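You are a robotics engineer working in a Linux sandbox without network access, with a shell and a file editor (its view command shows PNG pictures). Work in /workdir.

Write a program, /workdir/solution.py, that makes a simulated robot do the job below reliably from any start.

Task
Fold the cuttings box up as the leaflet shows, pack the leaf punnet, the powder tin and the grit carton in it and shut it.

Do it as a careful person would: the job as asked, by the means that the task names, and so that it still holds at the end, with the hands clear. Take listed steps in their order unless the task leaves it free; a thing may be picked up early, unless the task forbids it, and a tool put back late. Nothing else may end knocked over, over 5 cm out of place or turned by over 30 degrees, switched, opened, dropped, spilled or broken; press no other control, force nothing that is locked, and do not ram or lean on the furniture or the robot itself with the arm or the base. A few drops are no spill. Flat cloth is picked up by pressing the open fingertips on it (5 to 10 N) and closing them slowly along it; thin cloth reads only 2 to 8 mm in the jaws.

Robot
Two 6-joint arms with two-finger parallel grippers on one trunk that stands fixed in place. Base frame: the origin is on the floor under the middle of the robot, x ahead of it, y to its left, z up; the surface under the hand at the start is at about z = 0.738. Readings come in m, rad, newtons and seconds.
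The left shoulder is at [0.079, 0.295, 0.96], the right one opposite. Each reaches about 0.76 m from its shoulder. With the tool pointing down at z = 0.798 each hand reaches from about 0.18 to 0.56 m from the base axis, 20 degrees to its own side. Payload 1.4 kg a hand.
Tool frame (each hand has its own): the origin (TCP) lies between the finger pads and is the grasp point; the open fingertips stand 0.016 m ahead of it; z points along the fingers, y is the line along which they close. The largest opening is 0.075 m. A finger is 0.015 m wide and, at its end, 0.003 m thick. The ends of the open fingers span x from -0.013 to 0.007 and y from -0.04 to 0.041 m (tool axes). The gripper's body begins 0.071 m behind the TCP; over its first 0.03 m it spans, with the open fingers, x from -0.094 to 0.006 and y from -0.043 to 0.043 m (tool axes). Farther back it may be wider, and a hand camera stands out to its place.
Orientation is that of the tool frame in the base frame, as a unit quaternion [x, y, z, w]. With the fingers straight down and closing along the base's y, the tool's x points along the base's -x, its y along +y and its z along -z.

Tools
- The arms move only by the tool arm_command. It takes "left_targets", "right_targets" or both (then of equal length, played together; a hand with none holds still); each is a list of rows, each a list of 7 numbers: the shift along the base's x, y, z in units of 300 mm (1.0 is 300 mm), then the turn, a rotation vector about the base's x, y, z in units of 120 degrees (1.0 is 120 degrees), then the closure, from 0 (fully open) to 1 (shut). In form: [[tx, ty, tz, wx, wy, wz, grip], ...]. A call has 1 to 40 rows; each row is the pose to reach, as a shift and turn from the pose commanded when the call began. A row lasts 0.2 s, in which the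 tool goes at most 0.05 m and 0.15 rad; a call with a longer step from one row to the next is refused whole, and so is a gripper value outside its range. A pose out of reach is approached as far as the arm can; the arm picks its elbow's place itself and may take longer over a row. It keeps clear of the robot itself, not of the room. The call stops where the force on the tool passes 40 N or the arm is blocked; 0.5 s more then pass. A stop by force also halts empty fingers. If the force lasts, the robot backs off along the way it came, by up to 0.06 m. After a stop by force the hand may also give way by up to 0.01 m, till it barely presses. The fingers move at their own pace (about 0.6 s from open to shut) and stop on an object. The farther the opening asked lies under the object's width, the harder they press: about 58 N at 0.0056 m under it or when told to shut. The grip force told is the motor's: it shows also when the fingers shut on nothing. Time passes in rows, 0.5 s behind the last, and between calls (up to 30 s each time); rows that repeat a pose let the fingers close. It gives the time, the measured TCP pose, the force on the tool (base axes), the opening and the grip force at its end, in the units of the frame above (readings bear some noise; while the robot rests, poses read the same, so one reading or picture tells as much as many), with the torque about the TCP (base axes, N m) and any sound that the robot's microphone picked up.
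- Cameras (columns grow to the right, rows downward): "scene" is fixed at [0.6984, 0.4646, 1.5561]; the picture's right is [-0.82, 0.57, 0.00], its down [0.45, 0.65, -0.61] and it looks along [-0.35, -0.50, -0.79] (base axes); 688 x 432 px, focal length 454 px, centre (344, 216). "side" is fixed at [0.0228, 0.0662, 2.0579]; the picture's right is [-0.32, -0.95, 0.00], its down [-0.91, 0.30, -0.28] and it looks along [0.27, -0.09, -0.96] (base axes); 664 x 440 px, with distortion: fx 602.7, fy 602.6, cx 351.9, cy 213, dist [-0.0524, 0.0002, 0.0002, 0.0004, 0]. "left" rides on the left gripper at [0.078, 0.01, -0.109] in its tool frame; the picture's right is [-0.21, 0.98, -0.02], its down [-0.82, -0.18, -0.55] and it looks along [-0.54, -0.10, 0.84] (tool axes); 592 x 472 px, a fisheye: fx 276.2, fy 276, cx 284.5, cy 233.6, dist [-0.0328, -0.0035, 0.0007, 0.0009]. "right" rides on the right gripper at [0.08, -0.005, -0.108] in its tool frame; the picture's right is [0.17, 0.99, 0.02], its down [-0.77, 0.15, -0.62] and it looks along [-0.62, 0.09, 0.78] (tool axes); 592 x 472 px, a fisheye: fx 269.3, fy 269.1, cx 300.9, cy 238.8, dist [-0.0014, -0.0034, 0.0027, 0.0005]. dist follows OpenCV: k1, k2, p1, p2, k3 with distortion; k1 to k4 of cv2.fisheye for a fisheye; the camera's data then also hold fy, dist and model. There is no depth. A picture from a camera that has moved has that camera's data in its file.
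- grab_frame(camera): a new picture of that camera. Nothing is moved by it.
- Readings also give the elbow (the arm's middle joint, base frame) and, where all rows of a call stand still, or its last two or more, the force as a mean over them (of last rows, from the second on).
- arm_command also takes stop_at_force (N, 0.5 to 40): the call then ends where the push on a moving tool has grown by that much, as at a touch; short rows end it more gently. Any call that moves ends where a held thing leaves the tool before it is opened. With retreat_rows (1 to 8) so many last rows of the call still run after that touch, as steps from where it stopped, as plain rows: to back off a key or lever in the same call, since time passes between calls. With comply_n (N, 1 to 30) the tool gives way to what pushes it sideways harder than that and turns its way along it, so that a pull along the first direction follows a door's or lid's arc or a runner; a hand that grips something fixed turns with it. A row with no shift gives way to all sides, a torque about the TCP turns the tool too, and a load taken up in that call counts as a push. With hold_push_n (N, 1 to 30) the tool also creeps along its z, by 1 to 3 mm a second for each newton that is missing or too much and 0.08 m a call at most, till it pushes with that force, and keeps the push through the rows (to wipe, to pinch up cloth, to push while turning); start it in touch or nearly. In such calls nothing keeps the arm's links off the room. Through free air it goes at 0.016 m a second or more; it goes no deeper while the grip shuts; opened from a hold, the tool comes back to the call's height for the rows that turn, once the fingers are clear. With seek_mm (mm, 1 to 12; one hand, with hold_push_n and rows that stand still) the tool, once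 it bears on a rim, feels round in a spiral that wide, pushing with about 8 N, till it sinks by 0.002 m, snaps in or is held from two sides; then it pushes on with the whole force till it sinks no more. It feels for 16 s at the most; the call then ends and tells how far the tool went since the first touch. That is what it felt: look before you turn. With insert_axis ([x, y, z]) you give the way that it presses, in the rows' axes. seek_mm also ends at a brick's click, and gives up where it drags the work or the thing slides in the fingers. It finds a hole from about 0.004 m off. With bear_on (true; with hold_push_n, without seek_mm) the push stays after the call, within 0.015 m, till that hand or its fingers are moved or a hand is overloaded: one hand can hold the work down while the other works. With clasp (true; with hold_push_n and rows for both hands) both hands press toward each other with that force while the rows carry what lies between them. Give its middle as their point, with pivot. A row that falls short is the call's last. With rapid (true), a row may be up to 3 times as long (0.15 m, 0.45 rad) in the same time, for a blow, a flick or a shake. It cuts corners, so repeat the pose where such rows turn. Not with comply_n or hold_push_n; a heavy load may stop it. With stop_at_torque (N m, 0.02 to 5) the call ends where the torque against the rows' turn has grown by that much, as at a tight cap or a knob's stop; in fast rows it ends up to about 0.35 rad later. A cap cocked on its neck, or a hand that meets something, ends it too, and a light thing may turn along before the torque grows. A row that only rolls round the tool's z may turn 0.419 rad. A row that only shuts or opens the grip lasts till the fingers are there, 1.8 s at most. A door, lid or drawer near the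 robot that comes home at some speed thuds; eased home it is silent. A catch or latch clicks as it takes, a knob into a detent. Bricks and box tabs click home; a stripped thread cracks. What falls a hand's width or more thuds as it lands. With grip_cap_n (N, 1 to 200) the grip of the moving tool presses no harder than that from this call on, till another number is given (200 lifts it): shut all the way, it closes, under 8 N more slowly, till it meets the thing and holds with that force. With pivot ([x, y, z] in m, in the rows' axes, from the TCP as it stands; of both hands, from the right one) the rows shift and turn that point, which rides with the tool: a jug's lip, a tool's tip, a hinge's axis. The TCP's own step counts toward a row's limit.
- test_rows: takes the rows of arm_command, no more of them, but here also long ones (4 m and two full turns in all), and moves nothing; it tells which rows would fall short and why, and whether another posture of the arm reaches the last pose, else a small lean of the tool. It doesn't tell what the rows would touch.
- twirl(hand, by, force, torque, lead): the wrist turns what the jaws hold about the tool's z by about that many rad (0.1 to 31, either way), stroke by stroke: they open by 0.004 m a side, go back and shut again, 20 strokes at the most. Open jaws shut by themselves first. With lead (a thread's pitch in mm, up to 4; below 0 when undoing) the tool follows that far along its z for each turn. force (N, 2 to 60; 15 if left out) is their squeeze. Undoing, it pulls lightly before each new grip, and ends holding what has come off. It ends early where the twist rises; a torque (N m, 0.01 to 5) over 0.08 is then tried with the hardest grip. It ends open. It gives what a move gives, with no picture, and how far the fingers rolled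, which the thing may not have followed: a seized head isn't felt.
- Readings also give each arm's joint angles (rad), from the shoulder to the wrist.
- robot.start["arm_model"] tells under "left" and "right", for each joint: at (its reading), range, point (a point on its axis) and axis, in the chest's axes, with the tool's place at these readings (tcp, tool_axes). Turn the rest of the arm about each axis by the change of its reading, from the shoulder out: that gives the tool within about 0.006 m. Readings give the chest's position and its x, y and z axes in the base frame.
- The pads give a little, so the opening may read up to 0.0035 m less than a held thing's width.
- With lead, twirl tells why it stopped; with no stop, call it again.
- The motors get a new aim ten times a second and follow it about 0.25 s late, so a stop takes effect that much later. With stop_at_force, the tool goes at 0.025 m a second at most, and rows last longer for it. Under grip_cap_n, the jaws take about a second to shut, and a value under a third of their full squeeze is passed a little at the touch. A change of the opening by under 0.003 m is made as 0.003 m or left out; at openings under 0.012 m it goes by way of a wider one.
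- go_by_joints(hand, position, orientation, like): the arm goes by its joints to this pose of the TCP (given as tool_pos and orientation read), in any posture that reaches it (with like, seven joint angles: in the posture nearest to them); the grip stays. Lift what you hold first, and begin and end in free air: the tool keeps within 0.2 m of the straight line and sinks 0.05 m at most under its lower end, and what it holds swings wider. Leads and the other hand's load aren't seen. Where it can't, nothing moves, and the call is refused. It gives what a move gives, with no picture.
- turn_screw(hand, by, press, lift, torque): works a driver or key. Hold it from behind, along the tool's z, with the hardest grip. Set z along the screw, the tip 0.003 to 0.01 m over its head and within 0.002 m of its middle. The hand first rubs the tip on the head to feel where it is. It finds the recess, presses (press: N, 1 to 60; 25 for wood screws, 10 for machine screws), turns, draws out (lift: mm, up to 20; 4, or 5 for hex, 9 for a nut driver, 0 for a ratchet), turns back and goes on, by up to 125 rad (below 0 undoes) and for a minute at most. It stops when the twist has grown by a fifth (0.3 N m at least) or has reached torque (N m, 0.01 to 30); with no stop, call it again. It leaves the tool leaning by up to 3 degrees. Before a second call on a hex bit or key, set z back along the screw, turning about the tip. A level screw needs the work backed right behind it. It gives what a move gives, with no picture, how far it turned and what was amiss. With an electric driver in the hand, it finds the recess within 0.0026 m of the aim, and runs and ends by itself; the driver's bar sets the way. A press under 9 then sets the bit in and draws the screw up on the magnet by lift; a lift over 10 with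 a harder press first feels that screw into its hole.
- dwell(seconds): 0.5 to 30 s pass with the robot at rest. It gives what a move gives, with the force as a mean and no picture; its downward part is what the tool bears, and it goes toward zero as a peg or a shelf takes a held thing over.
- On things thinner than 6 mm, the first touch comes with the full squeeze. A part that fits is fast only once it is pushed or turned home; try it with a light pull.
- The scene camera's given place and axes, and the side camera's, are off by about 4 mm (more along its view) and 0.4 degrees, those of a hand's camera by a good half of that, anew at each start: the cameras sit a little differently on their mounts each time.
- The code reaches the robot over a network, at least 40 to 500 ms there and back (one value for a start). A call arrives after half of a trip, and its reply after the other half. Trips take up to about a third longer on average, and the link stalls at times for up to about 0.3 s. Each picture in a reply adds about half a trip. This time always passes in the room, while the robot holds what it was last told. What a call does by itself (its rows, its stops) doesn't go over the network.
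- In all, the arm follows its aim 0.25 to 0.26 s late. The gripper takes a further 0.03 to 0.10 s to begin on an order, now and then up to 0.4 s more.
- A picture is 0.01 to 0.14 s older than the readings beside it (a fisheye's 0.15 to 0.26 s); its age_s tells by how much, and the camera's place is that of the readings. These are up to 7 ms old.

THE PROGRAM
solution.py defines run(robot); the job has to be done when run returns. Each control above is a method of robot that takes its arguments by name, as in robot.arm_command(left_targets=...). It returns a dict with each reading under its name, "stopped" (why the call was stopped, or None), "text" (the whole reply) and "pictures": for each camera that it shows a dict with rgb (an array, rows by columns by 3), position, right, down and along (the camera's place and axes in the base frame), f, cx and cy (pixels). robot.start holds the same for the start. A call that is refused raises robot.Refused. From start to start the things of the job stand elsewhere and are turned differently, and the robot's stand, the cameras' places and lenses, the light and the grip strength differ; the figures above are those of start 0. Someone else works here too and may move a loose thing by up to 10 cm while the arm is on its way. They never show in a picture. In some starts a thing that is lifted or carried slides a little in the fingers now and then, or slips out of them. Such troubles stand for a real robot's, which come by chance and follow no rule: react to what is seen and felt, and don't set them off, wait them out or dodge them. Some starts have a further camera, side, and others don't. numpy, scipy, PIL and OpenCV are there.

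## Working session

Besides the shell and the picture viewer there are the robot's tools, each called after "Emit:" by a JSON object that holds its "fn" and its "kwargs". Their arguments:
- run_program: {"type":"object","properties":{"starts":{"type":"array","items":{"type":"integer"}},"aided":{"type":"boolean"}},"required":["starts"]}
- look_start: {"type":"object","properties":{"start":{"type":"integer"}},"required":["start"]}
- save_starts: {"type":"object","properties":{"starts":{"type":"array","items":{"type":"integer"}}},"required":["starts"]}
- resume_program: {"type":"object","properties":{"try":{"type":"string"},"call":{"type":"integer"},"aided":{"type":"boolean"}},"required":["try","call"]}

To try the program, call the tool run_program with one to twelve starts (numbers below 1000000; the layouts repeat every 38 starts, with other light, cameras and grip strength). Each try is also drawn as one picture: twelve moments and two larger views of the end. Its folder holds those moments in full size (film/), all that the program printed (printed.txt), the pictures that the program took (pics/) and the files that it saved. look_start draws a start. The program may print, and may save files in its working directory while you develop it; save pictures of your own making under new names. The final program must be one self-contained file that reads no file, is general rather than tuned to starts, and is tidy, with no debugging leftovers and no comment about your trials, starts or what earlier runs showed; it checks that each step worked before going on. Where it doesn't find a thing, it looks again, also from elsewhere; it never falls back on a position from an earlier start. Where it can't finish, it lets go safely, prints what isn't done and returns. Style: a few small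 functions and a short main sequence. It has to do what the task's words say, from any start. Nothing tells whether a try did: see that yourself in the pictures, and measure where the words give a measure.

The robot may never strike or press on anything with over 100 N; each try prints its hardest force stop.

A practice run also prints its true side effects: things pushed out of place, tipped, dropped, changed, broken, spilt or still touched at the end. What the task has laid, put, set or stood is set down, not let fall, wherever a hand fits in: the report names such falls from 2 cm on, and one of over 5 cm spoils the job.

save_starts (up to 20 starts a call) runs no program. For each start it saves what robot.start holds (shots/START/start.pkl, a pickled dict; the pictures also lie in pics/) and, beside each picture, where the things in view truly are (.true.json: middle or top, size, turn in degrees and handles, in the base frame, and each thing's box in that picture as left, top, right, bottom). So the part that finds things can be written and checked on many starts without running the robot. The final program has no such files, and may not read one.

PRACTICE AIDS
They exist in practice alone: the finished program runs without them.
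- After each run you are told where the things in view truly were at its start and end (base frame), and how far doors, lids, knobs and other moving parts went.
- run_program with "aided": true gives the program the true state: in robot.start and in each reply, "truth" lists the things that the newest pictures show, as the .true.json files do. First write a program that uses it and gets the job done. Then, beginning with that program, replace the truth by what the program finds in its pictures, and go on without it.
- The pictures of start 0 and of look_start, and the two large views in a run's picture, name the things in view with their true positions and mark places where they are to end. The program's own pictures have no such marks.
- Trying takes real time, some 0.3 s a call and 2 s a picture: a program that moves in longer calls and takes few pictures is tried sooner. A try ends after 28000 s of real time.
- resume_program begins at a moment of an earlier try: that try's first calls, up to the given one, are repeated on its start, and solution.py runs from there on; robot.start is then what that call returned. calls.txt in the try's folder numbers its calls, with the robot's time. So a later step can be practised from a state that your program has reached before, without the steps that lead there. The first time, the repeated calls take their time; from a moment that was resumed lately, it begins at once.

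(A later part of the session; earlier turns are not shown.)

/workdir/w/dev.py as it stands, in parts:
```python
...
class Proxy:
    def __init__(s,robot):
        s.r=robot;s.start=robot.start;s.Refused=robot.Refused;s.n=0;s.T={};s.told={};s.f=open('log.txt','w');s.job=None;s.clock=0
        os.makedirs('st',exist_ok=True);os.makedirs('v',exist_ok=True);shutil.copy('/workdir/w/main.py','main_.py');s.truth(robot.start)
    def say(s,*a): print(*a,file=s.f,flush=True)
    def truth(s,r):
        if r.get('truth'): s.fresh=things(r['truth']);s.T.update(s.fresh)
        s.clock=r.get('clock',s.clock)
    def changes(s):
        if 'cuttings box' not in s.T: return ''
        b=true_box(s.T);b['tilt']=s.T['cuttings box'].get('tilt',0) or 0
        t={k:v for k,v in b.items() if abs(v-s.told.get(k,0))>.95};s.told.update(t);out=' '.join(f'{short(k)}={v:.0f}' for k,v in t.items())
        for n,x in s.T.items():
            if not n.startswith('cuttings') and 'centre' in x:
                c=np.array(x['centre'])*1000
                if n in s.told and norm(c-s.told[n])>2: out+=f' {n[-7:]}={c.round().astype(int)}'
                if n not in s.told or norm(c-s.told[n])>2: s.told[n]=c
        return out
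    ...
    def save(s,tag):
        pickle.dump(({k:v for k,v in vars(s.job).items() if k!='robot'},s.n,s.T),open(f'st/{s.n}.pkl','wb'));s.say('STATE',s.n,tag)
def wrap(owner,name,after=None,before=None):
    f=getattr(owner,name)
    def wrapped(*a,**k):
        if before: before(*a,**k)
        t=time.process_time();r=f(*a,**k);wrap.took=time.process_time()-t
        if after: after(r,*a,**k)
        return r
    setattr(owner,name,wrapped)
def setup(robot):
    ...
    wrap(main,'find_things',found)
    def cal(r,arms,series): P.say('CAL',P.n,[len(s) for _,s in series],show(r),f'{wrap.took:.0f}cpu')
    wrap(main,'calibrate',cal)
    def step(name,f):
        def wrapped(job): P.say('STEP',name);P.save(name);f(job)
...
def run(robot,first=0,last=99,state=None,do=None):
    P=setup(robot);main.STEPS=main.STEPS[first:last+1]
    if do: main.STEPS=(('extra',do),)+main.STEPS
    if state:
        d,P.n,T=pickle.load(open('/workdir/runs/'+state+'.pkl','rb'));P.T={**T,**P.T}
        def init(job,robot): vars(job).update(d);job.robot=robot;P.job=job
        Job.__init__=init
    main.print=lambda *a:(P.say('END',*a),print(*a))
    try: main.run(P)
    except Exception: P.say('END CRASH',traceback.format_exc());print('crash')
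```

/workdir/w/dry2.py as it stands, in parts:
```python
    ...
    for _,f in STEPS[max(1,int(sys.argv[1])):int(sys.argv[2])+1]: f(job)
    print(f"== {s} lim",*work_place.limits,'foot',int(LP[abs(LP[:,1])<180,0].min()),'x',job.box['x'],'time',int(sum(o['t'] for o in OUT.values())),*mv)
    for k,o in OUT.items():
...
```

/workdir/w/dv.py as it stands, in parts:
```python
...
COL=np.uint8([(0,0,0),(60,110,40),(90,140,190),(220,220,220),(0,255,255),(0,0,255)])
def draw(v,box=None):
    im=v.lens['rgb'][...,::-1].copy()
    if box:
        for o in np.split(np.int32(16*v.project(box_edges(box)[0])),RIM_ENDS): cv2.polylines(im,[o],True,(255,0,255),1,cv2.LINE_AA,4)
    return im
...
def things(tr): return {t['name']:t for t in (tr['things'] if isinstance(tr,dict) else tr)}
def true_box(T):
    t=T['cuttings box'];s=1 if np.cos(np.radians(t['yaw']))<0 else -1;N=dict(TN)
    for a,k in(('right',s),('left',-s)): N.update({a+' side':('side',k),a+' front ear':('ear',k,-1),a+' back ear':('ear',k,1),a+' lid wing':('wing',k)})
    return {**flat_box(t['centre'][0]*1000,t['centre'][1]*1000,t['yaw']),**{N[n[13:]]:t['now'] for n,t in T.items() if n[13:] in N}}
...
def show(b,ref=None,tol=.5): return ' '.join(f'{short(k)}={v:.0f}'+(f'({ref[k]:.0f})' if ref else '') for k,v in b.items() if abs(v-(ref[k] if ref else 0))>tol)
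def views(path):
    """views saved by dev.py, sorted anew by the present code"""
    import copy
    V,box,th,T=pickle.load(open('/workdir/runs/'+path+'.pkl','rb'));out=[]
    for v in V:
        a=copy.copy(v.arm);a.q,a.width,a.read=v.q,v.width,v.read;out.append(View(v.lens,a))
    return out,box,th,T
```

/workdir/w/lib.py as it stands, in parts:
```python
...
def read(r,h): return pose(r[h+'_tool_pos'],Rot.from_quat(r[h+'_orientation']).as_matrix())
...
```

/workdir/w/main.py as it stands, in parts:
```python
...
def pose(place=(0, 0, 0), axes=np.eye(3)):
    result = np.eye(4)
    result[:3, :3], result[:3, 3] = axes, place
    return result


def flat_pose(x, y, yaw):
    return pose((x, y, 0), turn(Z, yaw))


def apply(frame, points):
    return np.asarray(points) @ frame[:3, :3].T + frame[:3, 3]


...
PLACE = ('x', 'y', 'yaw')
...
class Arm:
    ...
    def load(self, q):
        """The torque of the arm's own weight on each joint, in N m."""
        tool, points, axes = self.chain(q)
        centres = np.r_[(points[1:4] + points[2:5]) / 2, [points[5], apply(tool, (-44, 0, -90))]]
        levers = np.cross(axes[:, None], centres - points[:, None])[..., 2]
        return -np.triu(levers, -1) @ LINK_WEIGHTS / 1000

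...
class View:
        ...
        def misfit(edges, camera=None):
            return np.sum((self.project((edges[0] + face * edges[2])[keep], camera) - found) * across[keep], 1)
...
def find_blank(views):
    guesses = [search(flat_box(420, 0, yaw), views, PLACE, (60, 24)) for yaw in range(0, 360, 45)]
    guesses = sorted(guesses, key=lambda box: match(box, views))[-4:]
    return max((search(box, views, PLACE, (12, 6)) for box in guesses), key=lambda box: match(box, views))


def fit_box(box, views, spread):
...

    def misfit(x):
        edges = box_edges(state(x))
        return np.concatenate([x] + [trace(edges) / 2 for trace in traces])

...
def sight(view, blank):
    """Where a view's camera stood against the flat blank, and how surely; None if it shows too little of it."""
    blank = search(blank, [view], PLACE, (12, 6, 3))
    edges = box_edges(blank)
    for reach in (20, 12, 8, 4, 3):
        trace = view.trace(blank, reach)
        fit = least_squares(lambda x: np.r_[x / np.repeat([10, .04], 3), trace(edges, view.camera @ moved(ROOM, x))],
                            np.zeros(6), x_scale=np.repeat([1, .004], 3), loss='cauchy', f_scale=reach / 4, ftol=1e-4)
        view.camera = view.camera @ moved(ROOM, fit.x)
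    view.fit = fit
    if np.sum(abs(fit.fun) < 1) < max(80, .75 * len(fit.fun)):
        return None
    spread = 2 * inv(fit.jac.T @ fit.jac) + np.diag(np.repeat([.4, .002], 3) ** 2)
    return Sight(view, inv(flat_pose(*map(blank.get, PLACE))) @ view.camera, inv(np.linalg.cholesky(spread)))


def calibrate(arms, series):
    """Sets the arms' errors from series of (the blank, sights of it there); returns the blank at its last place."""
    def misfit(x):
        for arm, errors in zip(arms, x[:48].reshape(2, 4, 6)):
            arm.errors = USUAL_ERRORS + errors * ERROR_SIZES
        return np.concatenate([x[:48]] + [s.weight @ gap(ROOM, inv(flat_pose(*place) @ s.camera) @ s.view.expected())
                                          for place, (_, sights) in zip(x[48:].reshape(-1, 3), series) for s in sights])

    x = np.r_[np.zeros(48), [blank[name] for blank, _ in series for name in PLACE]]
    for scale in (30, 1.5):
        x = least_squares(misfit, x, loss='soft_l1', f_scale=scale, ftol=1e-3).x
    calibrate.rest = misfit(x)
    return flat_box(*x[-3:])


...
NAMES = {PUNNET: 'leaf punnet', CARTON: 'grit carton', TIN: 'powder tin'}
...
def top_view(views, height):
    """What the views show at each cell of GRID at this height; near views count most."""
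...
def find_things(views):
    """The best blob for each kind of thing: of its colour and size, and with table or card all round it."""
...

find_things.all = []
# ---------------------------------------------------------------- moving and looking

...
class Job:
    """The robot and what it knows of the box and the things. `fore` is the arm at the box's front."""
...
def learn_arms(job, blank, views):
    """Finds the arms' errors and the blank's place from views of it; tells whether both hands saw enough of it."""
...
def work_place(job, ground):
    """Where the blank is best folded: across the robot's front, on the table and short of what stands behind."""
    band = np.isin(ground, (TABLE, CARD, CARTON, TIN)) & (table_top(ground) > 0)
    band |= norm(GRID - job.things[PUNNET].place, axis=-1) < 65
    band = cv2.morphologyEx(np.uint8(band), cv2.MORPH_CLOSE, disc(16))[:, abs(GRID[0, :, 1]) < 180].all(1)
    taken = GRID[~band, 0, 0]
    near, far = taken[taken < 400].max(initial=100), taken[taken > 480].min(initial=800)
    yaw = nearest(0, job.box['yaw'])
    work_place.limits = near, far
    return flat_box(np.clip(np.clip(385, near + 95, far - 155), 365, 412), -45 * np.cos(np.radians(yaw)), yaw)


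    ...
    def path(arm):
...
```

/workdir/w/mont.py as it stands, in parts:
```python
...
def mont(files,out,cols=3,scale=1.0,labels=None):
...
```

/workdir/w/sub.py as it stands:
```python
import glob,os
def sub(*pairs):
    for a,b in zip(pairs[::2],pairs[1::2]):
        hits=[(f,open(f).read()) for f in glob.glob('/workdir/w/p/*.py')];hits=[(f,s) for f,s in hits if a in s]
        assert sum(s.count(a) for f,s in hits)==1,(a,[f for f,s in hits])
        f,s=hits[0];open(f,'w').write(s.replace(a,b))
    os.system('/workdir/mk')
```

Emit:
{"fn": "run_program", "kwargs": {"starts": [8,23,0], "aided": true}}

```text
start 8: the program ran to its end; ended at 15 s after 13 calls; force stops 0; side effects: none; picture: runs/058_start8/film.png
truly, at the start (base frame, m): cuttings box middle [0.362, 0.004, 0.738], turned 9.0 degrees; leaf punnet middle [0.302, 0.389, 0.747], turned -18.0 degrees; cuttings box inside top [0.362, 0.005, 0.739], turned 9.0 degrees; powder tin middle [0.399, -0.397, 0.747], turned -16.0 degrees; grit carton middle [0.509, 0.319, 0.746], turned 33.0 degrees; cuttings box left front ear middle [0.271, -0.107, 0.738], turned to -0.0 degrees (shut 90.0, open 0.0); cuttings box left side middle [0.256, -0.013, 0.738], turned to -0.0 degrees (shut 90.0, open 0.0); cuttings box front wall middle [0.377, -0.09, 0.738], turned to -0.0 degrees (shut 90.0, open 0.0); cuttings box lid middle [0.333, 0.186, 0.738], turned to 0.0 degrees (shut 90.0, open 0.0); cuttings box wall top middle [0.381, -0.118, 0.738], turned to -0.0 degrees (shut 90.0, open 0.0); cuttings box left lid wing middle [0.238, 0.174, 0.738], turned to 0.0 degrees (shut 90.0, open 0.0); cuttings box back wall middle [0.347, 0.097, 0.738], turned to -0.0 degrees (shut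 90.0, open 0.0); cuttings box left back ear middle [0.241, 0.08, 0.738], turned to 0.0 degrees (shut 90.0, open 0.0); cuttings box inner wall middle [0.386, -0.146, 0.738], turned to -0.0 degrees (shut 90.0, open 0.0); cuttings box lid flap middle [0.32, 0.27, 0.738], turned to 0.0 degrees (shut 90.0, open 0.0); cuttings box right lid wing middle [0.427, 0.204, 0.738], turned to 0.0 degrees (shut 90.0, open 0.0)
truly, at the end (base frame, m): cuttings box middle [0.362, 0.004, 0.738], turned 9.0 degrees; leaf punnet middle [0.302, 0.389, 0.747], turned -18.0 degrees; cuttings box inside top [0.362, 0.005, 0.739], turned 9.0 degrees; powder tin middle [0.399, -0.397, 0.747], turned -16.0 degrees; grit carton middle [0.509, 0.319, 0.746], turned 33.0 degrees; cuttings box lid flap middle [0.32, 0.27, 0.738], turned to 0.0 degrees (shut 90.0, open 0.0); cuttings box lid middle [0.333, 0.186, 0.738], turned to 0.0 degrees (shut 90.0, open 0.0); cuttings box right lid wing middle [0.427, 0.204, 0.738], turned to 0.0 degrees (shut 90.0, open 0.0); cuttings box left lid wing middle [0.238, 0.174, 0.738], turned to 0.0 degrees (shut 90.0, open 0.0); cuttings box inner wall middle [0.386, -0.146, 0.738], turned to -0.0 degrees (shut 90.0, open 0.0); cuttings box wall top middle [0.381, -0.118, 0.738], turned to -0.0 degrees (shut 90.0, open 0.0); cuttings box left front ear middle [0.271, -0.107, 0.738], turned to -0.0 degrees (shut 90.0, open 0.0); cuttings box back wall middle [0.347, 0.097, 0.738], turned to -0.0 degrees (shut 90.0, open 0.0); cuttings box front wall middle [0.377, -0.09, 0.738], turned to -0.0 degrees (shut 90.0, open 0.0); cuttings box right back ear middle [0.453, 0.114, 0.738], turned to 0.0 degrees (shut 90.0, open 0.0); cuttings box left back ear middle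 [0.241, 0.08, 0.738], turned to 0.0 degrees (shut 90.0, open 0.0)
truly, parts that move: cuttings box left front ear turns from 90 (shut) to 0 (open) degrees: -0 at the start, -0 to -0 on the way, -0 at the end; cuttings box left side turns from 90 (shut) to 0 (open) degrees: -0 at the start, -0 to -0 on the way, -0 at the end; cuttings box front wall turns from 90 (shut) to 0 (open) degrees: -0 at the start, -0 to -0 on the way, -0 at the end; cuttings box lid turns from 90 (shut) to 0 (open) degrees: 0 at the start, 0 to 0 on the way, 0 at the end; cuttings box wall top turns from 90 (shut) to 0 (open) degrees: -0 at the start, -0 to -0 on the way, -0 at the end; cuttings box left lid wing turns from 90 (shut) to 0 (open) degrees: 0 at the start, 0 to 0 on the way, 0 at the end; cuttings box back wall turns from 90 (shut) to 0 (open) degrees: -0 at the start, -0 to -0 on the way, -0 at the end; cuttings box left back ear turns from 90 (shut) to 0 (open) degrees: 0 at the start, 0 to 0 on the way, 0 at the end
crash

start 23: the program ran to its end; ended at 16 s after 13 calls; force stops 0; side effects: none; picture: runs/058_start23/film.png
truly, at the start (base frame, m): cuttings box middle [0.337, 0.042, 0.733], turned -179.0 degrees; leaf punnet middle [0.285, 0.298, 0.742], turned -20.0 degrees; cuttings box inside top [0.337, 0.04, 0.735], turned -179.0 degrees; powder tin middle [0.382, 0.264, 0.743], turned 85.0 degrees; grit carton middle [0.371, -0.407, 0.742], turned 44.0 degrees; cuttings box inner wall middle [0.334, 0.194, 0.733], turned to -0.0 degrees (shut 90.0, open 0.0); cuttings box wall top middle [0.335, 0.166, 0.733], turned to -0.0 degrees (shut 90.0, open 0.0); cuttings box front wall middle [0.335, 0.137, 0.733], turned to -0.0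 degrees (shut 90.0, open 0.0); cuttings box right back ear middle [0.231, -0.054, 0.733], turned to 0.0 degrees (shut 90.0, open 0.0); cuttings box left front ear middle [0.442, 0.139, 0.733], turned to -0.0 degrees (shut 90.0, open 0.0); cuttings box right lid wing middle [0.244, -0.147, 0.733], turned to 0.0 degrees (shut 90.0, open 0.0); cuttings box right front ear middle [0.228, 0.135, 0.733], turned to -0.0 degrees (shut 90.0, open 0.0); cuttings box back wall middle [0.338, -0.053, 0.733], turned to -0.0 degrees (shut 90.0, open 0.0); cuttings box lid middle [0.34, -0.142, 0.733], turned to 0.0 degrees (shut 90.0, open 0.0); cuttings box right side middle [0.23, 0.04, 0.733], turned to -0.0 degrees (shut 90.0, open 0.0); cuttings box left side middle [0.444, 0.044, 0.733], turned to -0.0 degrees (shut 90.0, open 0.0)
truly, at the end (base frame, m): cuttings box middle [0.337, 0.042, 0.733], turned -179.0 degrees; leaf punnet middle [0.285, 0.298, 0.742], turned -20.0 degrees; cuttings box inside top [0.337, 0.04, 0.735], turned -179.0 degrees; powder tin middle [0.382, 0.264, 0.743], turned 85.0 degrees; grit carton middle [0.371, -0.407, 0.742], turned 44.0 degrees; cuttings box lid flap middle [0.341, -0.227, 0.733], turned to 0.0 degrees (shut 90.0, open 0.0); cuttings box inner wall middle [0.334, 0.194, 0.733], turned to -0.0 degrees (shut 90.0, open 0.0); cuttings box wall top middle [0.335, 0.166, 0.733], turned to -0.0 degrees (shut 90.0, open 0.0); cuttings box lid middle [0.34, -0.142, 0.733], turned to 0.0 degrees (shut 90.0, open 0.0); cuttings box front wall middle [0.335, 0.137, 0.733], turned to -0.0 degrees (shut 90.0, open 0.0); cuttings box right lid wing middle [0.244, -0.147, 0.733], turned to 0.0 degrees (shut 90.0, open 0.0); cuttings box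 left lid wing middle [0.436, -0.144, 0.733], turned to 0.0 degrees (shut 90.0, open 0.0); cuttings box right front ear middle [0.228, 0.135, 0.733], turned to -0.0 degrees (shut 90.0, open 0.0); cuttings box left front ear middle [0.442, 0.139, 0.733], turned to -0.0 degrees (shut 90.0, open 0.0); cuttings box back wall middle [0.338, -0.053, 0.733], turned to -0.0 degrees (shut 90.0, open 0.0); cuttings box right back ear middle [0.231, -0.054, 0.733], turned to 0.0 degrees (shut 90.0, open 0.0)
truly, parts that move: cuttings box inner wall turns from 90 (shut) to 0 (open) degrees: -0 at the start, -0 to -0 on the way, -0 at the end; cuttings box wall top turns from 90 (shut) to 0 (open) degrees: -0 at the start, -0 to -0 on the way, -0 at the end; cuttings box front wall turns from 90 (shut) to 0 (open) degrees: -0 at the start, -0 to -0 on the way, -0 at the end; cuttings box right back ear turns from 90 (shut) to 0 (open) degrees: 0 at the start, 0 to 0 on the way, 0 at the end; cuttings box left front ear turns from 90 (shut) to 0 (open) degrees: -0 at the start, -0 to -0 on the way, -0 at the end; cuttings box right lid wing turns from 90 (shut) to 0 (open) degrees: 0 at the start, 0 to 0 on the way, 0 at the end; cuttings box right front ear turns from 90 (shut) to 0 (open) degrees: -0 at the start, -0 to -0 on the way, -0 at the end; cuttings box back wall turns from 90 (shut) to 0 (open) degrees: -0 at the start, -0 to -0 on the way, -0 at the end
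crash

start 0: the program ran to its end; ended at 13 s after 13 calls; force stops 0; side effects: none; picture: runs/058_start0/film.png
truly, at the start (base frame, m): cuttings box middle [0.387, 0.072, 0.739], turned -174.0 degrees; leaf punnet middle [0.358, -0.304, 0.748], turned 26.0 degrees; cuttings box inside top [0.387, 0.07, 0.741], turned -174.0 degrees; powder tin middle [0.362, 0.353, 0.748], turned -54.0 degrees; grit carton middle [0.577, 0.16, 0.748], turned -134.0 degrees; cuttings box right lid wing middle [0.311, -0.124, 0.739], turned to 0.0 degrees (shut 90.0, open 0.0); cuttings box right back ear middle [0.29, -0.033, 0.739], turned to 0.0 degrees (shut 90.0, open 0.0); cuttings box lid middle [0.406, -0.111, 0.739], turned to -0.0 degrees (shut 90.0, open 0.0); cuttings box back wall middle [0.397, -0.022, 0.739], turned to -0.0 degrees (shut 90.0, open 0.0); cuttings box inner wall middle [0.371, 0.223, 0.739], turned to -0.0 degrees (shut 90.0, open 0.0); cuttings box lid flap middle [0.415, -0.196, 0.739], turned to 0.0 degrees (shut 90.0, open 0.0); cuttings box wall top middle [0.374, 0.195, 0.739], turned to -0.0 degrees (shut 90.0, open 0.0); cuttings box right side middle [0.28, 0.061, 0.739], turned to -0.0 degrees (shut 90.0, open 0.0); cuttings box front wall middle [0.377, 0.166, 0.739], turned to -0.0 degrees (shut 90.0, open 0.0); cuttings box right front ear middle [0.27, 0.155, 0.739], turned to -0.0 degrees (shut 90.0, open 0.0); cuttings box left lid wing middle [0.502, -0.104, 0.739], turned to 0.0 degrees (shut 90.0, open 0.0)
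truly, at the end (base frame, m): cuttings box middle [0.387, 0.072, 0.739], turned -174.0 degrees; leaf punnet middle [0.358, -0.304, 0.748], turned 26.0 degrees; cuttings box inside top [0.387, 0.07, 0.741], turned -174.0 degrees; powder tin middle [0.362, 0.353, 0.748], turned -54.0 degrees; grit carton middle [0.577, 0.16, 0.748], turned -134.0 degrees; cuttings box inner wall middle [0.371, 0.223, 0.739], turned to -0.0 degrees (shut 90.0, open 0.0); cuttings box wall top middle [0.374, 0.195, 0.739], turned to -0.0 degrees (shut 90.0, open 0.0); cuttings box lid flap middle [0.415, -0.196, 0.739], turned to 0.0 degrees (shut 90.0, open 0.0); cuttings box front wall middle [0.377, 0.166, 0.739], turned to -0.0 degrees (shut 90.0, open 0.0); cuttings box right front ear middle [0.27, 0.155, 0.739], turned to -0.0 degrees (shut 90.0, open 0.0); cuttings box right lid wing middle [0.311, -0.124, 0.739], turned to 0.0 degrees (shut 90.0, open 0.0); cuttings box left front ear middle [0.483, 0.178, 0.739], turned to -0.0 degrees (shut 90.0, open 0.0); cuttings box lid middle [0.406, -0.111, 0.739], turned to -0.0 degrees (shut 90.0, open 0.0); cuttings box right side middle [0.28, 0.061, 0.739], turned to -0.0 degrees (shut 90.0, open 0.0); cuttings box left lid wing middle [0.502, -0.104, 0.739], turned to 0.0 degrees (shut 90.0, open 0.0); cuttings box left side middle [0.493, 0.083, 0.739], turned to -0.0 degrees (shut 90.0, open 0.0)
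truly, parts that move: cuttings box right lid wing turns from 90 (shut) to 0 (open) degrees: 0 at the start, 0 to 0 on the way, 0 at the end; cuttings box right back ear turns from 90 (shut) to 0 (open) degrees: 0 at the start, 0 to 0 on the way, 0 at the end; cuttings box lid turns from 90 (shut) to 0 (open) degrees: -0 at the start, -0 to -0 on the way, -0 at the end; cuttings box back wall turns from 90 (shut) to 0 (open) degrees: -0 at the start, -0 to -0 on the way, -0 at the end; cuttings box inner wall turns from 90 (shut) to 0 (open) degrees: -0 at the start, -0 to -0 on the way, -0 at the end; cuttings box lid flap turns from 90 (shut) to 0 (open) degrees: 0 at the start, 0 to 0 on the way, 0 at the end; cuttings box wall top turns from 90 (shut) to 0 (open) degrees: -0 at the start, -0 to -0 on the way, -0 at the end; cuttings box right side turns from 90 (shut) to 0 (open) degrees: -0 at the start, -0 to -0 on the way, -0 at the end
crash
```

```bash
cd /workdir/runs; cut -c1-250 058_start8/log.txt | tail -32
```

```text
STEP laying out the blank
STATE 0 laying out the blank
1 1s survey:689 Fl at[84 -105 221] off[0 0 0] w75.0 Kr at[114 101 194] off[0 0 0] w75.0 | x=362 y=4 yaw=9
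2 5s survey:691 Fl at[50 -105 200] off[0 -1 0] w0.0 Kr at[50 195 200] off[0 0 0] w0.0 | 
5 8s survey:691 Fl at[-40 -105 200] off[0 -1 -1] w0.0 Kr at[-40 195 200] off[-1 0 -3] w0.0 | 
8 11s survey:691 Fl at[-40 -315 200] off[0 -2 0] w0.0 Kr at[-40 405 200] off[0 0 -1] w0.0 | 
11 14s survey:691 Fl at[50 -315 200] off[2 -1 -2] w0.0 Kr at[50 405 200] off[3 0 -2] w0.0 | 
CAL 13 [8] x=355 y=1 yaw=8 1cpu
END CRASH Traceback (most recent call last):
  File "/workdir/w/dev.py", line 85, in run
    try: main.run(P)
         ~~~~~~~~^^^
  File "/workdir/w/main.py", line 1119, in run
    step(job)
    ~~~~^^^^^
  File "/workdir/w/dev.py", line 73, in wrapped
    def wrapped(job): P.say('STEP',name);P.save(name);f(job)
                                                      ~^^^^^
  File "/workdir/w/main.py", line 777, in lay_out_blank
    ground = look_round(job)
  File "/workdir/w/main.py", line 712, in look_round
    job.things.update(find_things(views))
                      ~~~~~~~~~~~^^^^^^^
  File "/workdir/w/dev.py", line 47, in wrapped
    t=time.process_time();r=f(*a,**k);wrap.took=time.process_time()-t
                            ~^^^^^^^^
  File "/workdir/w/main.py", line 475, in find_things
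    find_things.all.append((kind, middle, round(length), round(width), round(doubt, 2)))
    ^^^^^^^^^^^^^^^
AttributeError: 'function' object has no attribute 'all'
```

```bash
cd /workdir/w; python - <<'E'
from sub import sub
sub("            find_things.all.append((kind, middle, round(length), round(width), round(doubt, 2)))\n","",
"find_things.all = []\n","","    view.fit = fit\n","","    calibrate.rest = misfit(x)\n","    misfit(x)\n","    work_place.limits = near, far\n","")
s=open('dry2.py').read().replace(' lim",*work_place.limits,','",');open('dry2.py','w').write(s)
s=open('dev.py').read()
s=s.replace("""        if r.get('truth'): s.fresh=things(r['truth']);s.T.update(s.fresh)
""","""        if r.get('truth'): s.raw.update(things(r['truth']));s.shift()
""").replace("s.T={};s.told","s.T={};s.raw={};s.G=np.eye(4);s.told").replace("    def changes(s):","""    def shift(s):
        s.T={n:{**t,'centre':apply(s.G,1000*np.array(t['centre']))/1000,'yaw':t.get('yaw',0)+np.degrees(np.arctan2(s.G[1,0],s.G[0,0]))} if 'centre' in t else t for n,t in s.raw.items()}
    def changes(s):""").replace("""    def cal(r,arms,series): P.say('CAL',P.n,[len(s) for _,s in series],show(r),f'{wrap.took:.0f}cpu')""",
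"""    def cal(r,arms,series):
        t=true_box(P.raw);P.G=flat_pose(*map(r.get,PLACE))@inv(flat_pose(*map(t.get,PLACE)))@pose(-Z*(1000*P.raw['cuttings box']['centre'][2]-1.5));P.shift();P.changes()
        P.say('CAL',P.n,[len(s) for _,s in series],show(r),'true',show(t),f'{wrap.took:.0f}cpu')""")
s=s.replace(",s.n,s.T),open",",s.n,s.raw,s.G),open").replace("d,P.n,T=pickle","d,P.n,T,P.G=pickle").replace("P.T={**T,**P.T}","P.raw={**T,**P.raw};P.shift()")
open('dev.py','w').write(s)
E
python - <<'E'
import sys;sys.path.insert(0,'/workdir/w')
from dv import *
import glob
for s in (8,23,0):
    V=[]
    for n in(4,7,10,13): v,box,th,T=views(f'058_start{s}/v/{n}');V+=v
    d,_=load(s)
    class R: start=d
    job=Job(R)
    for v in V: v.arm=job.arms[v.arm.name=='right']
    print(learn_arms(job,find_blank(V),V),show(job.box));job.things=find_things(V)
    for k,t in job.things.items(): print(NAMES[k],t,T[NAMES[k]]['centre'])
    g=top_view(V,0);print(show(work_place(job,g)))
    cv2.imwrite(f'/tmp/g{s}.png',COL[g][::-1,::-1])
    if s==0: mont([draw(v,job.box) for v in V],'/tmp/a.png',4,.6)
mont([f'/tmp/g{s}.png' for s in(8,23,0)],'/tmp/b.png',2)
mont(['/tmp/a.png','/tmp/b.png'],'/tmp/a.png',1)
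E
```

```text
True x=355 y=1 yaw=8
leaf punnet Thing(place=array([299.3, 386.9,   0. ]), heading=161.56504821777344, length=np.float64(70.9376449584961), width=np.float64(51.33152770996094)) [0.302, 0.389, 0.747]
grit carton Thing(place=array([506.23, 311.37,   0.  ]), heading=31.607501983642578, length=np.float64(58.6025276184082), width=np.float64(31.87355613708496)) [0.509, 0.319, 0.746]
powder tin Thing(place=array([ 389., -399.,    0.]), heading=90.0, length=np.float64(48.0), width=np.float64(48.0)) [0.399, -0.397, 0.747]
x=385 y=-45
True x=339 y=42 yaw=181
leaf punnet Thing(place=array([285.66, 296.86,   0.  ]), heading=156.80140686035156, length=np.float64(68.96629333496094), width=np.float64(50.58338928222656)) [0.285, 0.298, 0.742]
grit carton Thing(place=array([ 376., -406.,    0.]), heading=45.0, length=np.float64(64.22539520263672), width=np.float64(41.59797668457031)) [0.371, -0.407, 0.742]
powder tin Thing(place=array([382., 263.,   0.]), heading=45.0, length=np.float64(48.66904067993164), width=np.float64(48.66904067993164)) [0.382, 0.264, 0.743]
x=385 y=45 yaw=180
True x=377 y=78 yaw=187
leaf punnet Thing(place=array([ 351.8, -295.6,    0. ]), heading=26.56505012512207, length=np.float64(71.76531982421875), width=np.float64(49.404640197753906)) [0.358, -0.304, 0.748]
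grit carton Thing(place=array([566.5, 167.5,   0. ]), heading=45.0, length=np.float64(69.88224792480469), width=np.float64(48.66904067993164)) [0.577, 0.16, 0.748]
powder tin Thing(place=array([350., 358.,   0.]), heading=45.0, length=np.float64(41.59797668457031), width=np.float64(41.59797668457031)) [0.362, 0.353, 0.748]
x=385 y=45 yaw=180
```

View /tmp/a.png

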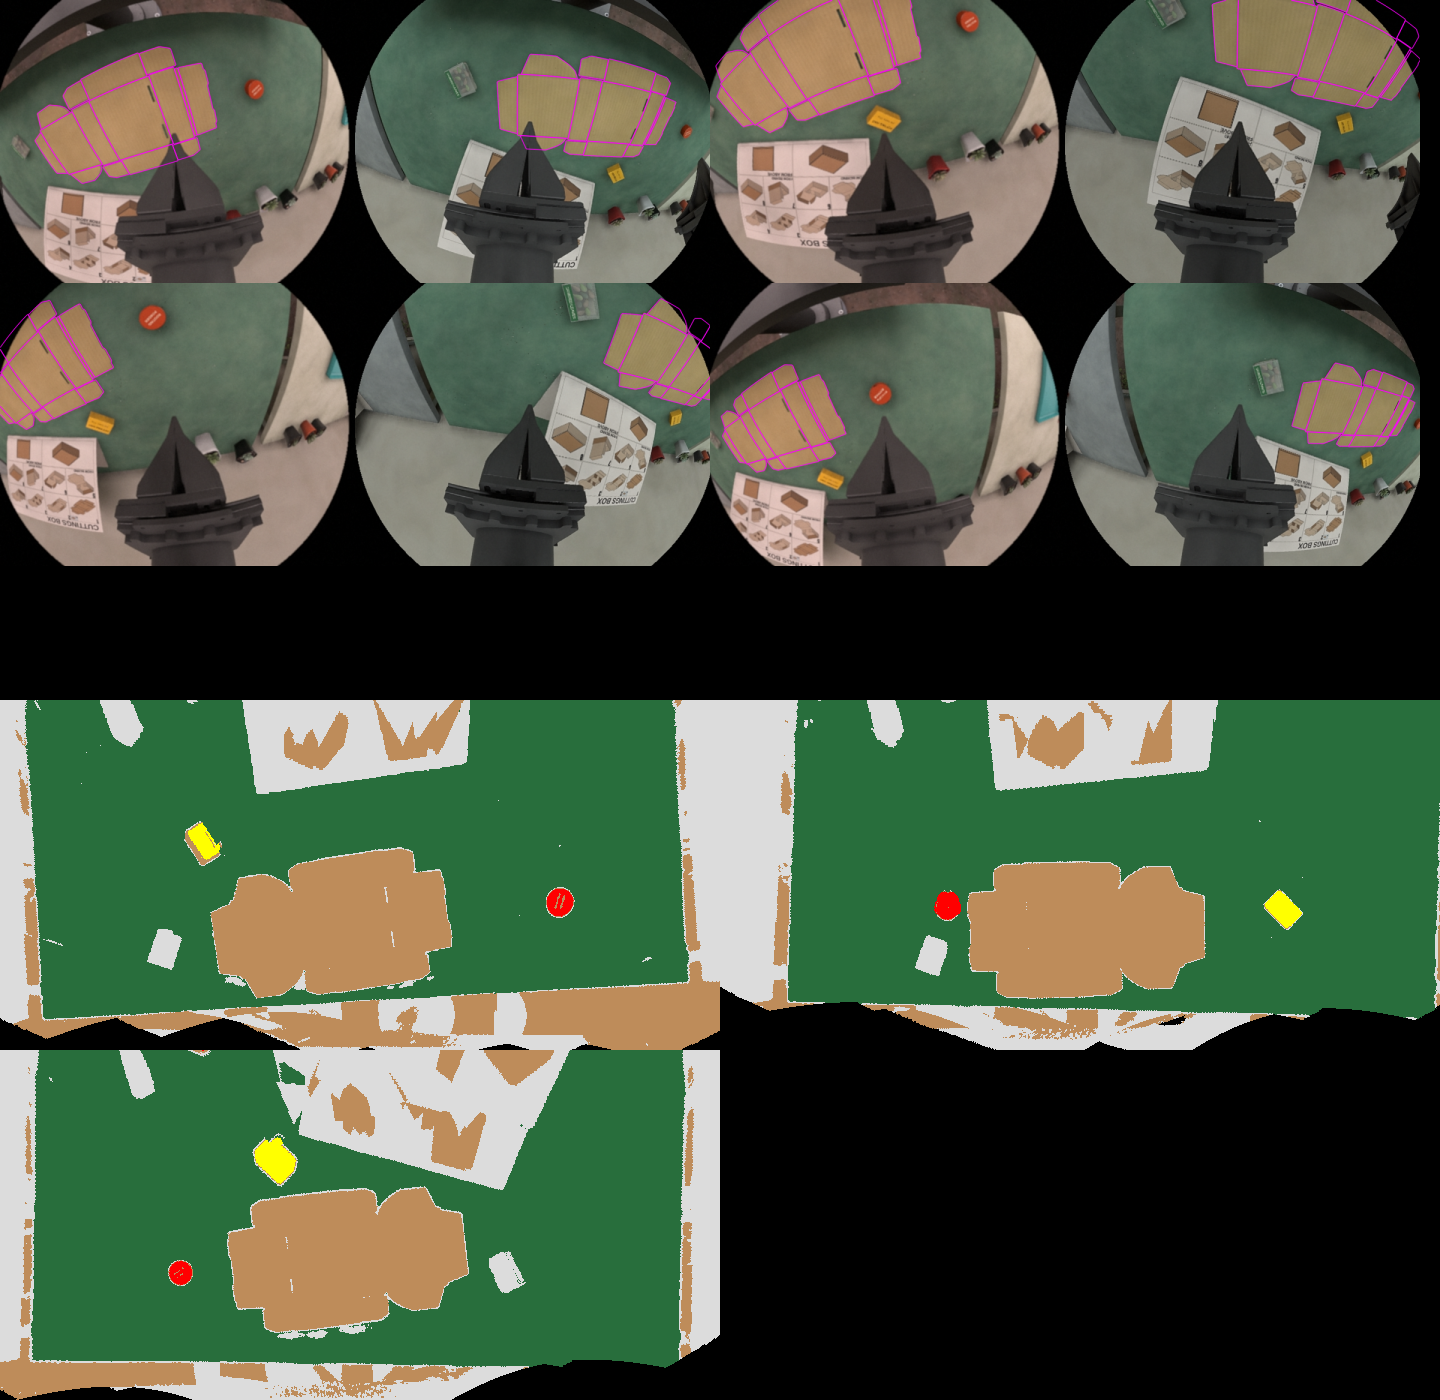

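Emit:
{"fn": "run_program", "kwargs": {"starts": [8,23], "aided": true}}

```text
start 8: the program ran to its end; ended at 755 s after 276 calls; force stops 0; side effects: none; picture: runs/059_start8/film.png
truly, at the start (base frame, m): cuttings box middle [0.362, 0.004, 0.738], turned 9.0 degrees; leaf punnet middle [0.302, 0.389, 0.747], turned -18.0 degrees; cuttings box inside top [0.362, 0.005, 0.739], turned 9.0 degrees; powder tin middle [0.399, -0.397, 0.747], turned -16.0 degrees; grit carton middle [0.509, 0.319, 0.746], turned 33.0 degrees; cuttings box left front ear middle [0.271, -0.107, 0.738], turned to -0.0 degrees (shut 90.0, open 0.0); cuttings box left side middle [0.256, -0.013, 0.738], turned to -0.0 degrees (shut 90.0, open 0.0); cuttings box front wall middle [0.377, -0.09, 0.738], turned to -0.0 degrees (shut 90.0, open 0.0); cuttings box lid middle [0.333, 0.186, 0.738], turned to 0.0 degrees (shut 90.0, open 0.0); cuttings box wall top middle [0.381, -0.118, 0.738], turned to -0.0 degrees (shut 90.0, open 0.0); cuttings box left lid wing middle [0.238, 0.174, 0.738], turned to 0.0 degrees (shut 90.0, open 0.0); cuttings box back wall middle [0.347, 0.097, 0.738], turned to -0.0 degrees (shut 90.0, open 0.0); cuttings box left back ear middle [0.241, 0.08, 0.738], turned to 0.0 degrees (shut 90.0, open 0.0); cuttings box inner wall middle [0.386, -0.146, 0.738], turned to -0.0 degrees (shut 90.0, open 0.0); cuttings box lid flap middle [0.32, 0.27, 0.738], turned to 0.0 degrees (shut 90.0, open 0.0); cuttings box right lid wing middle [0.427, 0.204, 0.738], turned to 0.0 degrees (shut 90.0, open 0.0)
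truly, at the end (base frame, m): cuttings box middle [0.394, -0.046, 0.738], turned -1.0 degrees; leaf punnet middle [0.302, 0.389, 0.747], turned -18.0 degrees; cuttings box inside top [0.394, -0.044, 0.739], turned -1.0 degrees; powder tin middle [0.399, -0.397, 0.747], turned -16.0 degrees; grit carton middle [0.509, 0.319, 0.746], turned 33.0 degrees; cuttings box wall top middle [0.392, -0.145, 0.782], turned to 49.6 degrees (shut 90.0, open 0.0); cuttings box lid flap middle [0.399, 0.224, 0.738], turned to 0.0 degrees (shut 90.0, open 0.0); cuttings box inner wall middle [0.392, -0.12, 0.79], turned to 66.0 degrees (shut 90.0, open 0.0); cuttings box front wall middle [0.392, -0.13, 0.758], turned to 52.2 degrees (shut 90.0, open 0.0); cuttings box right front ear middle [0.446, -0.115, 0.765], turned to 84.5 degrees (shut 90.0, open 0.0); cuttings box left front ear middle [0.338, -0.113, 0.765], turned to 84.5 degrees (shut 90.0, open 0.0); cuttings box lid middle [0.397, 0.139, 0.738], turned to -0.0 degrees (shut 90.0, open 0.0); cuttings box right lid wing middle [0.493, 0.14, 0.738], turned to 0.1 degrees (shut 90.0, open 0.0); cuttings box left lid wing middle [0.301, 0.144, 0.738], turned to 0.1 degrees (shut 90.0, open 0.0); cuttings box right side middle [0.477, -0.047, 0.764], turned to 86.3 degrees (shut 90.0, open 0.0); cuttings box left side middle [0.311, -0.044, 0.764], turned to 86.3 degrees (shut 90.0, open 0.0)
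truly, parts that move: cuttings box left front ear turns from 90 (shut) to 0 (open) degrees: -0 at the start, -22.5 to 142.9 on the way, 84.5 at the end; cuttings box left side turns from 90 (shut) to 0 (open) degrees: -0 at the start, -0 to 144.3 on the way, 86.3 at the end; cuttings box front wall turns from 90 (shut) to 0 (open) degrees: -0 at the start, -0.1 to 90.8 on the way, 52.2 at the end; cuttings box lid turns from 90 (shut) to 0 (open) degrees: 0 at the start, -0.1 to 2 on the way, -0 at the end; cuttings box wall top turns from 90 (shut) to 0 (open) degrees: -0 at the start, -0 to 92.6 on the way, 49.6 at the end; cuttings box left lid wing turns from 90 (shut) to 0 (open) degrees: 0 at the start, 0 to 0.1 on the way, 0.1 at the end; cuttings box back wall turns from 90 (shut) to 0 (open) degrees: -0 at the start, -2.7 to 1.8 on the way, 0 at the end; cuttings box left back ear turns from 90 (shut) to 0 (open) degrees: 0 at the start, -22.4 to 142.7 on the way, 82.7 at the end
Stopped: the front wall is not locked. Not done: front wall up and locked, wings and flap up, packing, back wall up and lid shut.

start 23: the program ran to its end; ended at 999 s after 380 calls; force stops 0; side effects: none; picture: runs/059_start23/film.png
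truly, at the start (base frame, m): cuttings box middle [0.337, 0.042, 0.733], turned -179.0 degrees; leaf punnet middle [0.285, 0.298, 0.742], turned -20.0 degrees; cuttings box inside top [0.337, 0.04, 0.735], turned -179.0 degrees; powder tin middle [0.382, 0.264, 0.743], turned 85.0 degrees; grit carton middle [0.371, -0.407, 0.742], turned 44.0 degrees; cuttings box inner wall middle [0.334, 0.194, 0.733], turned to -0.0 degrees (shut 90.0, open 0.0); cuttings box wall top middle [0.335, 0.166, 0.733], turned to -0.0 degrees (shut 90.0, open 0.0); cuttings box front wall middle [0.335, 0.137, 0.733], turned to -0.0 degrees (shut 90.0, open 0.0); cuttings box right back ear middle [0.231, -0.054, 0.733], turned to 0.0 degrees (shut 90.0, open 0.0); cuttings box left front ear middle [0.442, 0.139, 0.733], turned to -0.0 degrees (shut 90.0, open 0.0); cuttings box right lid wing middle [0.244, -0.147, 0.733], turned to 0.0 degrees (shut 90.0, open 0.0); cuttings box right front ear middle [0.228, 0.135, 0.733], turned to -0.0 degrees (shut 90.0, open 0.0); cuttings box back wall middle [0.338, -0.053, 0.733], turned to -0.0 degrees (shut 90.0, open 0.0); cuttings box lid middle [0.34, -0.142, 0.733], turned to 0.0 degrees (shut 90.0, open 0.0); cuttings box right side middle [0.23, 0.04, 0.733], turned to -0.0 degrees (shut 90.0, open 0.0); cuttings box left side middle [0.444, 0.044, 0.733], turned to -0.0 degrees (shut 90.0, open 0.0)
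truly, at the end (base frame, m): cuttings box middle [0.378, 0.048, 0.733], turned -179.0 degrees; leaf punnet middle [0.413, 0.043, 0.745], turned -90.0 degrees; cuttings box inside top [0.378, 0.046, 0.735], turned -179.0 degrees; powder tin middle [0.475, 0.322, 0.743], turned 96.0 degrees; grit carton middle [0.357, -0.44, 0.742], turned 9.0 degrees; cuttings box wall top middle [0.377, 0.114, 0.785], turned to 79.8 degrees (shut 90.0, open 0.0); cuttings box front wall middle [0.377, 0.117, 0.759], turned to 89.5 degrees (shut 90.0, open 0.0); cuttings box inner wall middle [0.377, 0.11, 0.76], turned to 99.3 degrees (shut 90.0, open 0.0); cuttings box right front ear middle [0.325, 0.113, 0.759], turned to 89.6 degrees (shut 90.0, open 0.0); cuttings box left front ear middle [0.43, 0.114, 0.759], turned to 89.6 degrees (shut 90.0, open 0.0); cuttings box lid flap middle [0.381, -0.205, 0.754], turned to 77.7 degrees (shut 90.0, open 0.0); cuttings box right side middle [0.297, 0.047, 0.759], turned to 89.8 degrees (shut 90.0, open 0.0); cuttings box left side middle [0.46, 0.049, 0.759], turned to 89.6 degrees (shut 90.0, open 0.0); cuttings box right lid wing middle [0.304, -0.141, 0.752], turned to 91.6 degrees (shut 90.0, open 0.0); cuttings box lid middle [0.38, -0.137, 0.733], turned to -0.0 degrees (shut 90.0, open 0.0); cuttings box left lid wing middle [0.456, -0.139, 0.752], turned to 93.8 degrees (shut 90.0, open 0.0)
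truly, parts that move: cuttings box inner wall turns from 90 (shut) to 0 (open) degrees: -0 at the start, -0 to 113.4 on the way, 99.3 at the end; cuttings box wall top turns from 90 (shut) to 0 (open) degrees: -0 at the start, -0.1 to 97.4 on the way, 79.8 at the end; cuttings box front wall turns from 90 (shut) to 0 (open) degrees: -0 at the start, -0.1 to 91.3 on the way, 89.5 at the end; cuttings box right back ear turns from 90 (shut) to 0 (open) degrees: 0 at the start, -22 to 142.8 on the way, 83.9 at the end; cuttings box left front ear turns from 90 (shut) to 0 (open) degrees: -0 at the start, -14.6 to 142.9 on the way, 89.6 at the end; cuttings box right lid wing turns from 90 (shut) to 0 (open) degrees: 0 at the start, 0 to 169.5 on the way, 91.6 at the end; cuttings box right front ear turns from 90 (shut) to 0 (open) degrees: -0 at the start, -22 to 143.4 on the way, 89.6 at the end; cuttings box back wall turns from 90 (shut) to 0 (open) degrees: -0 at the start, -2.2 to -0 on the way, 0 at the end
Stopped: the grit carton could not be picked up. Not done: packing, back wall up and lid shut.
```

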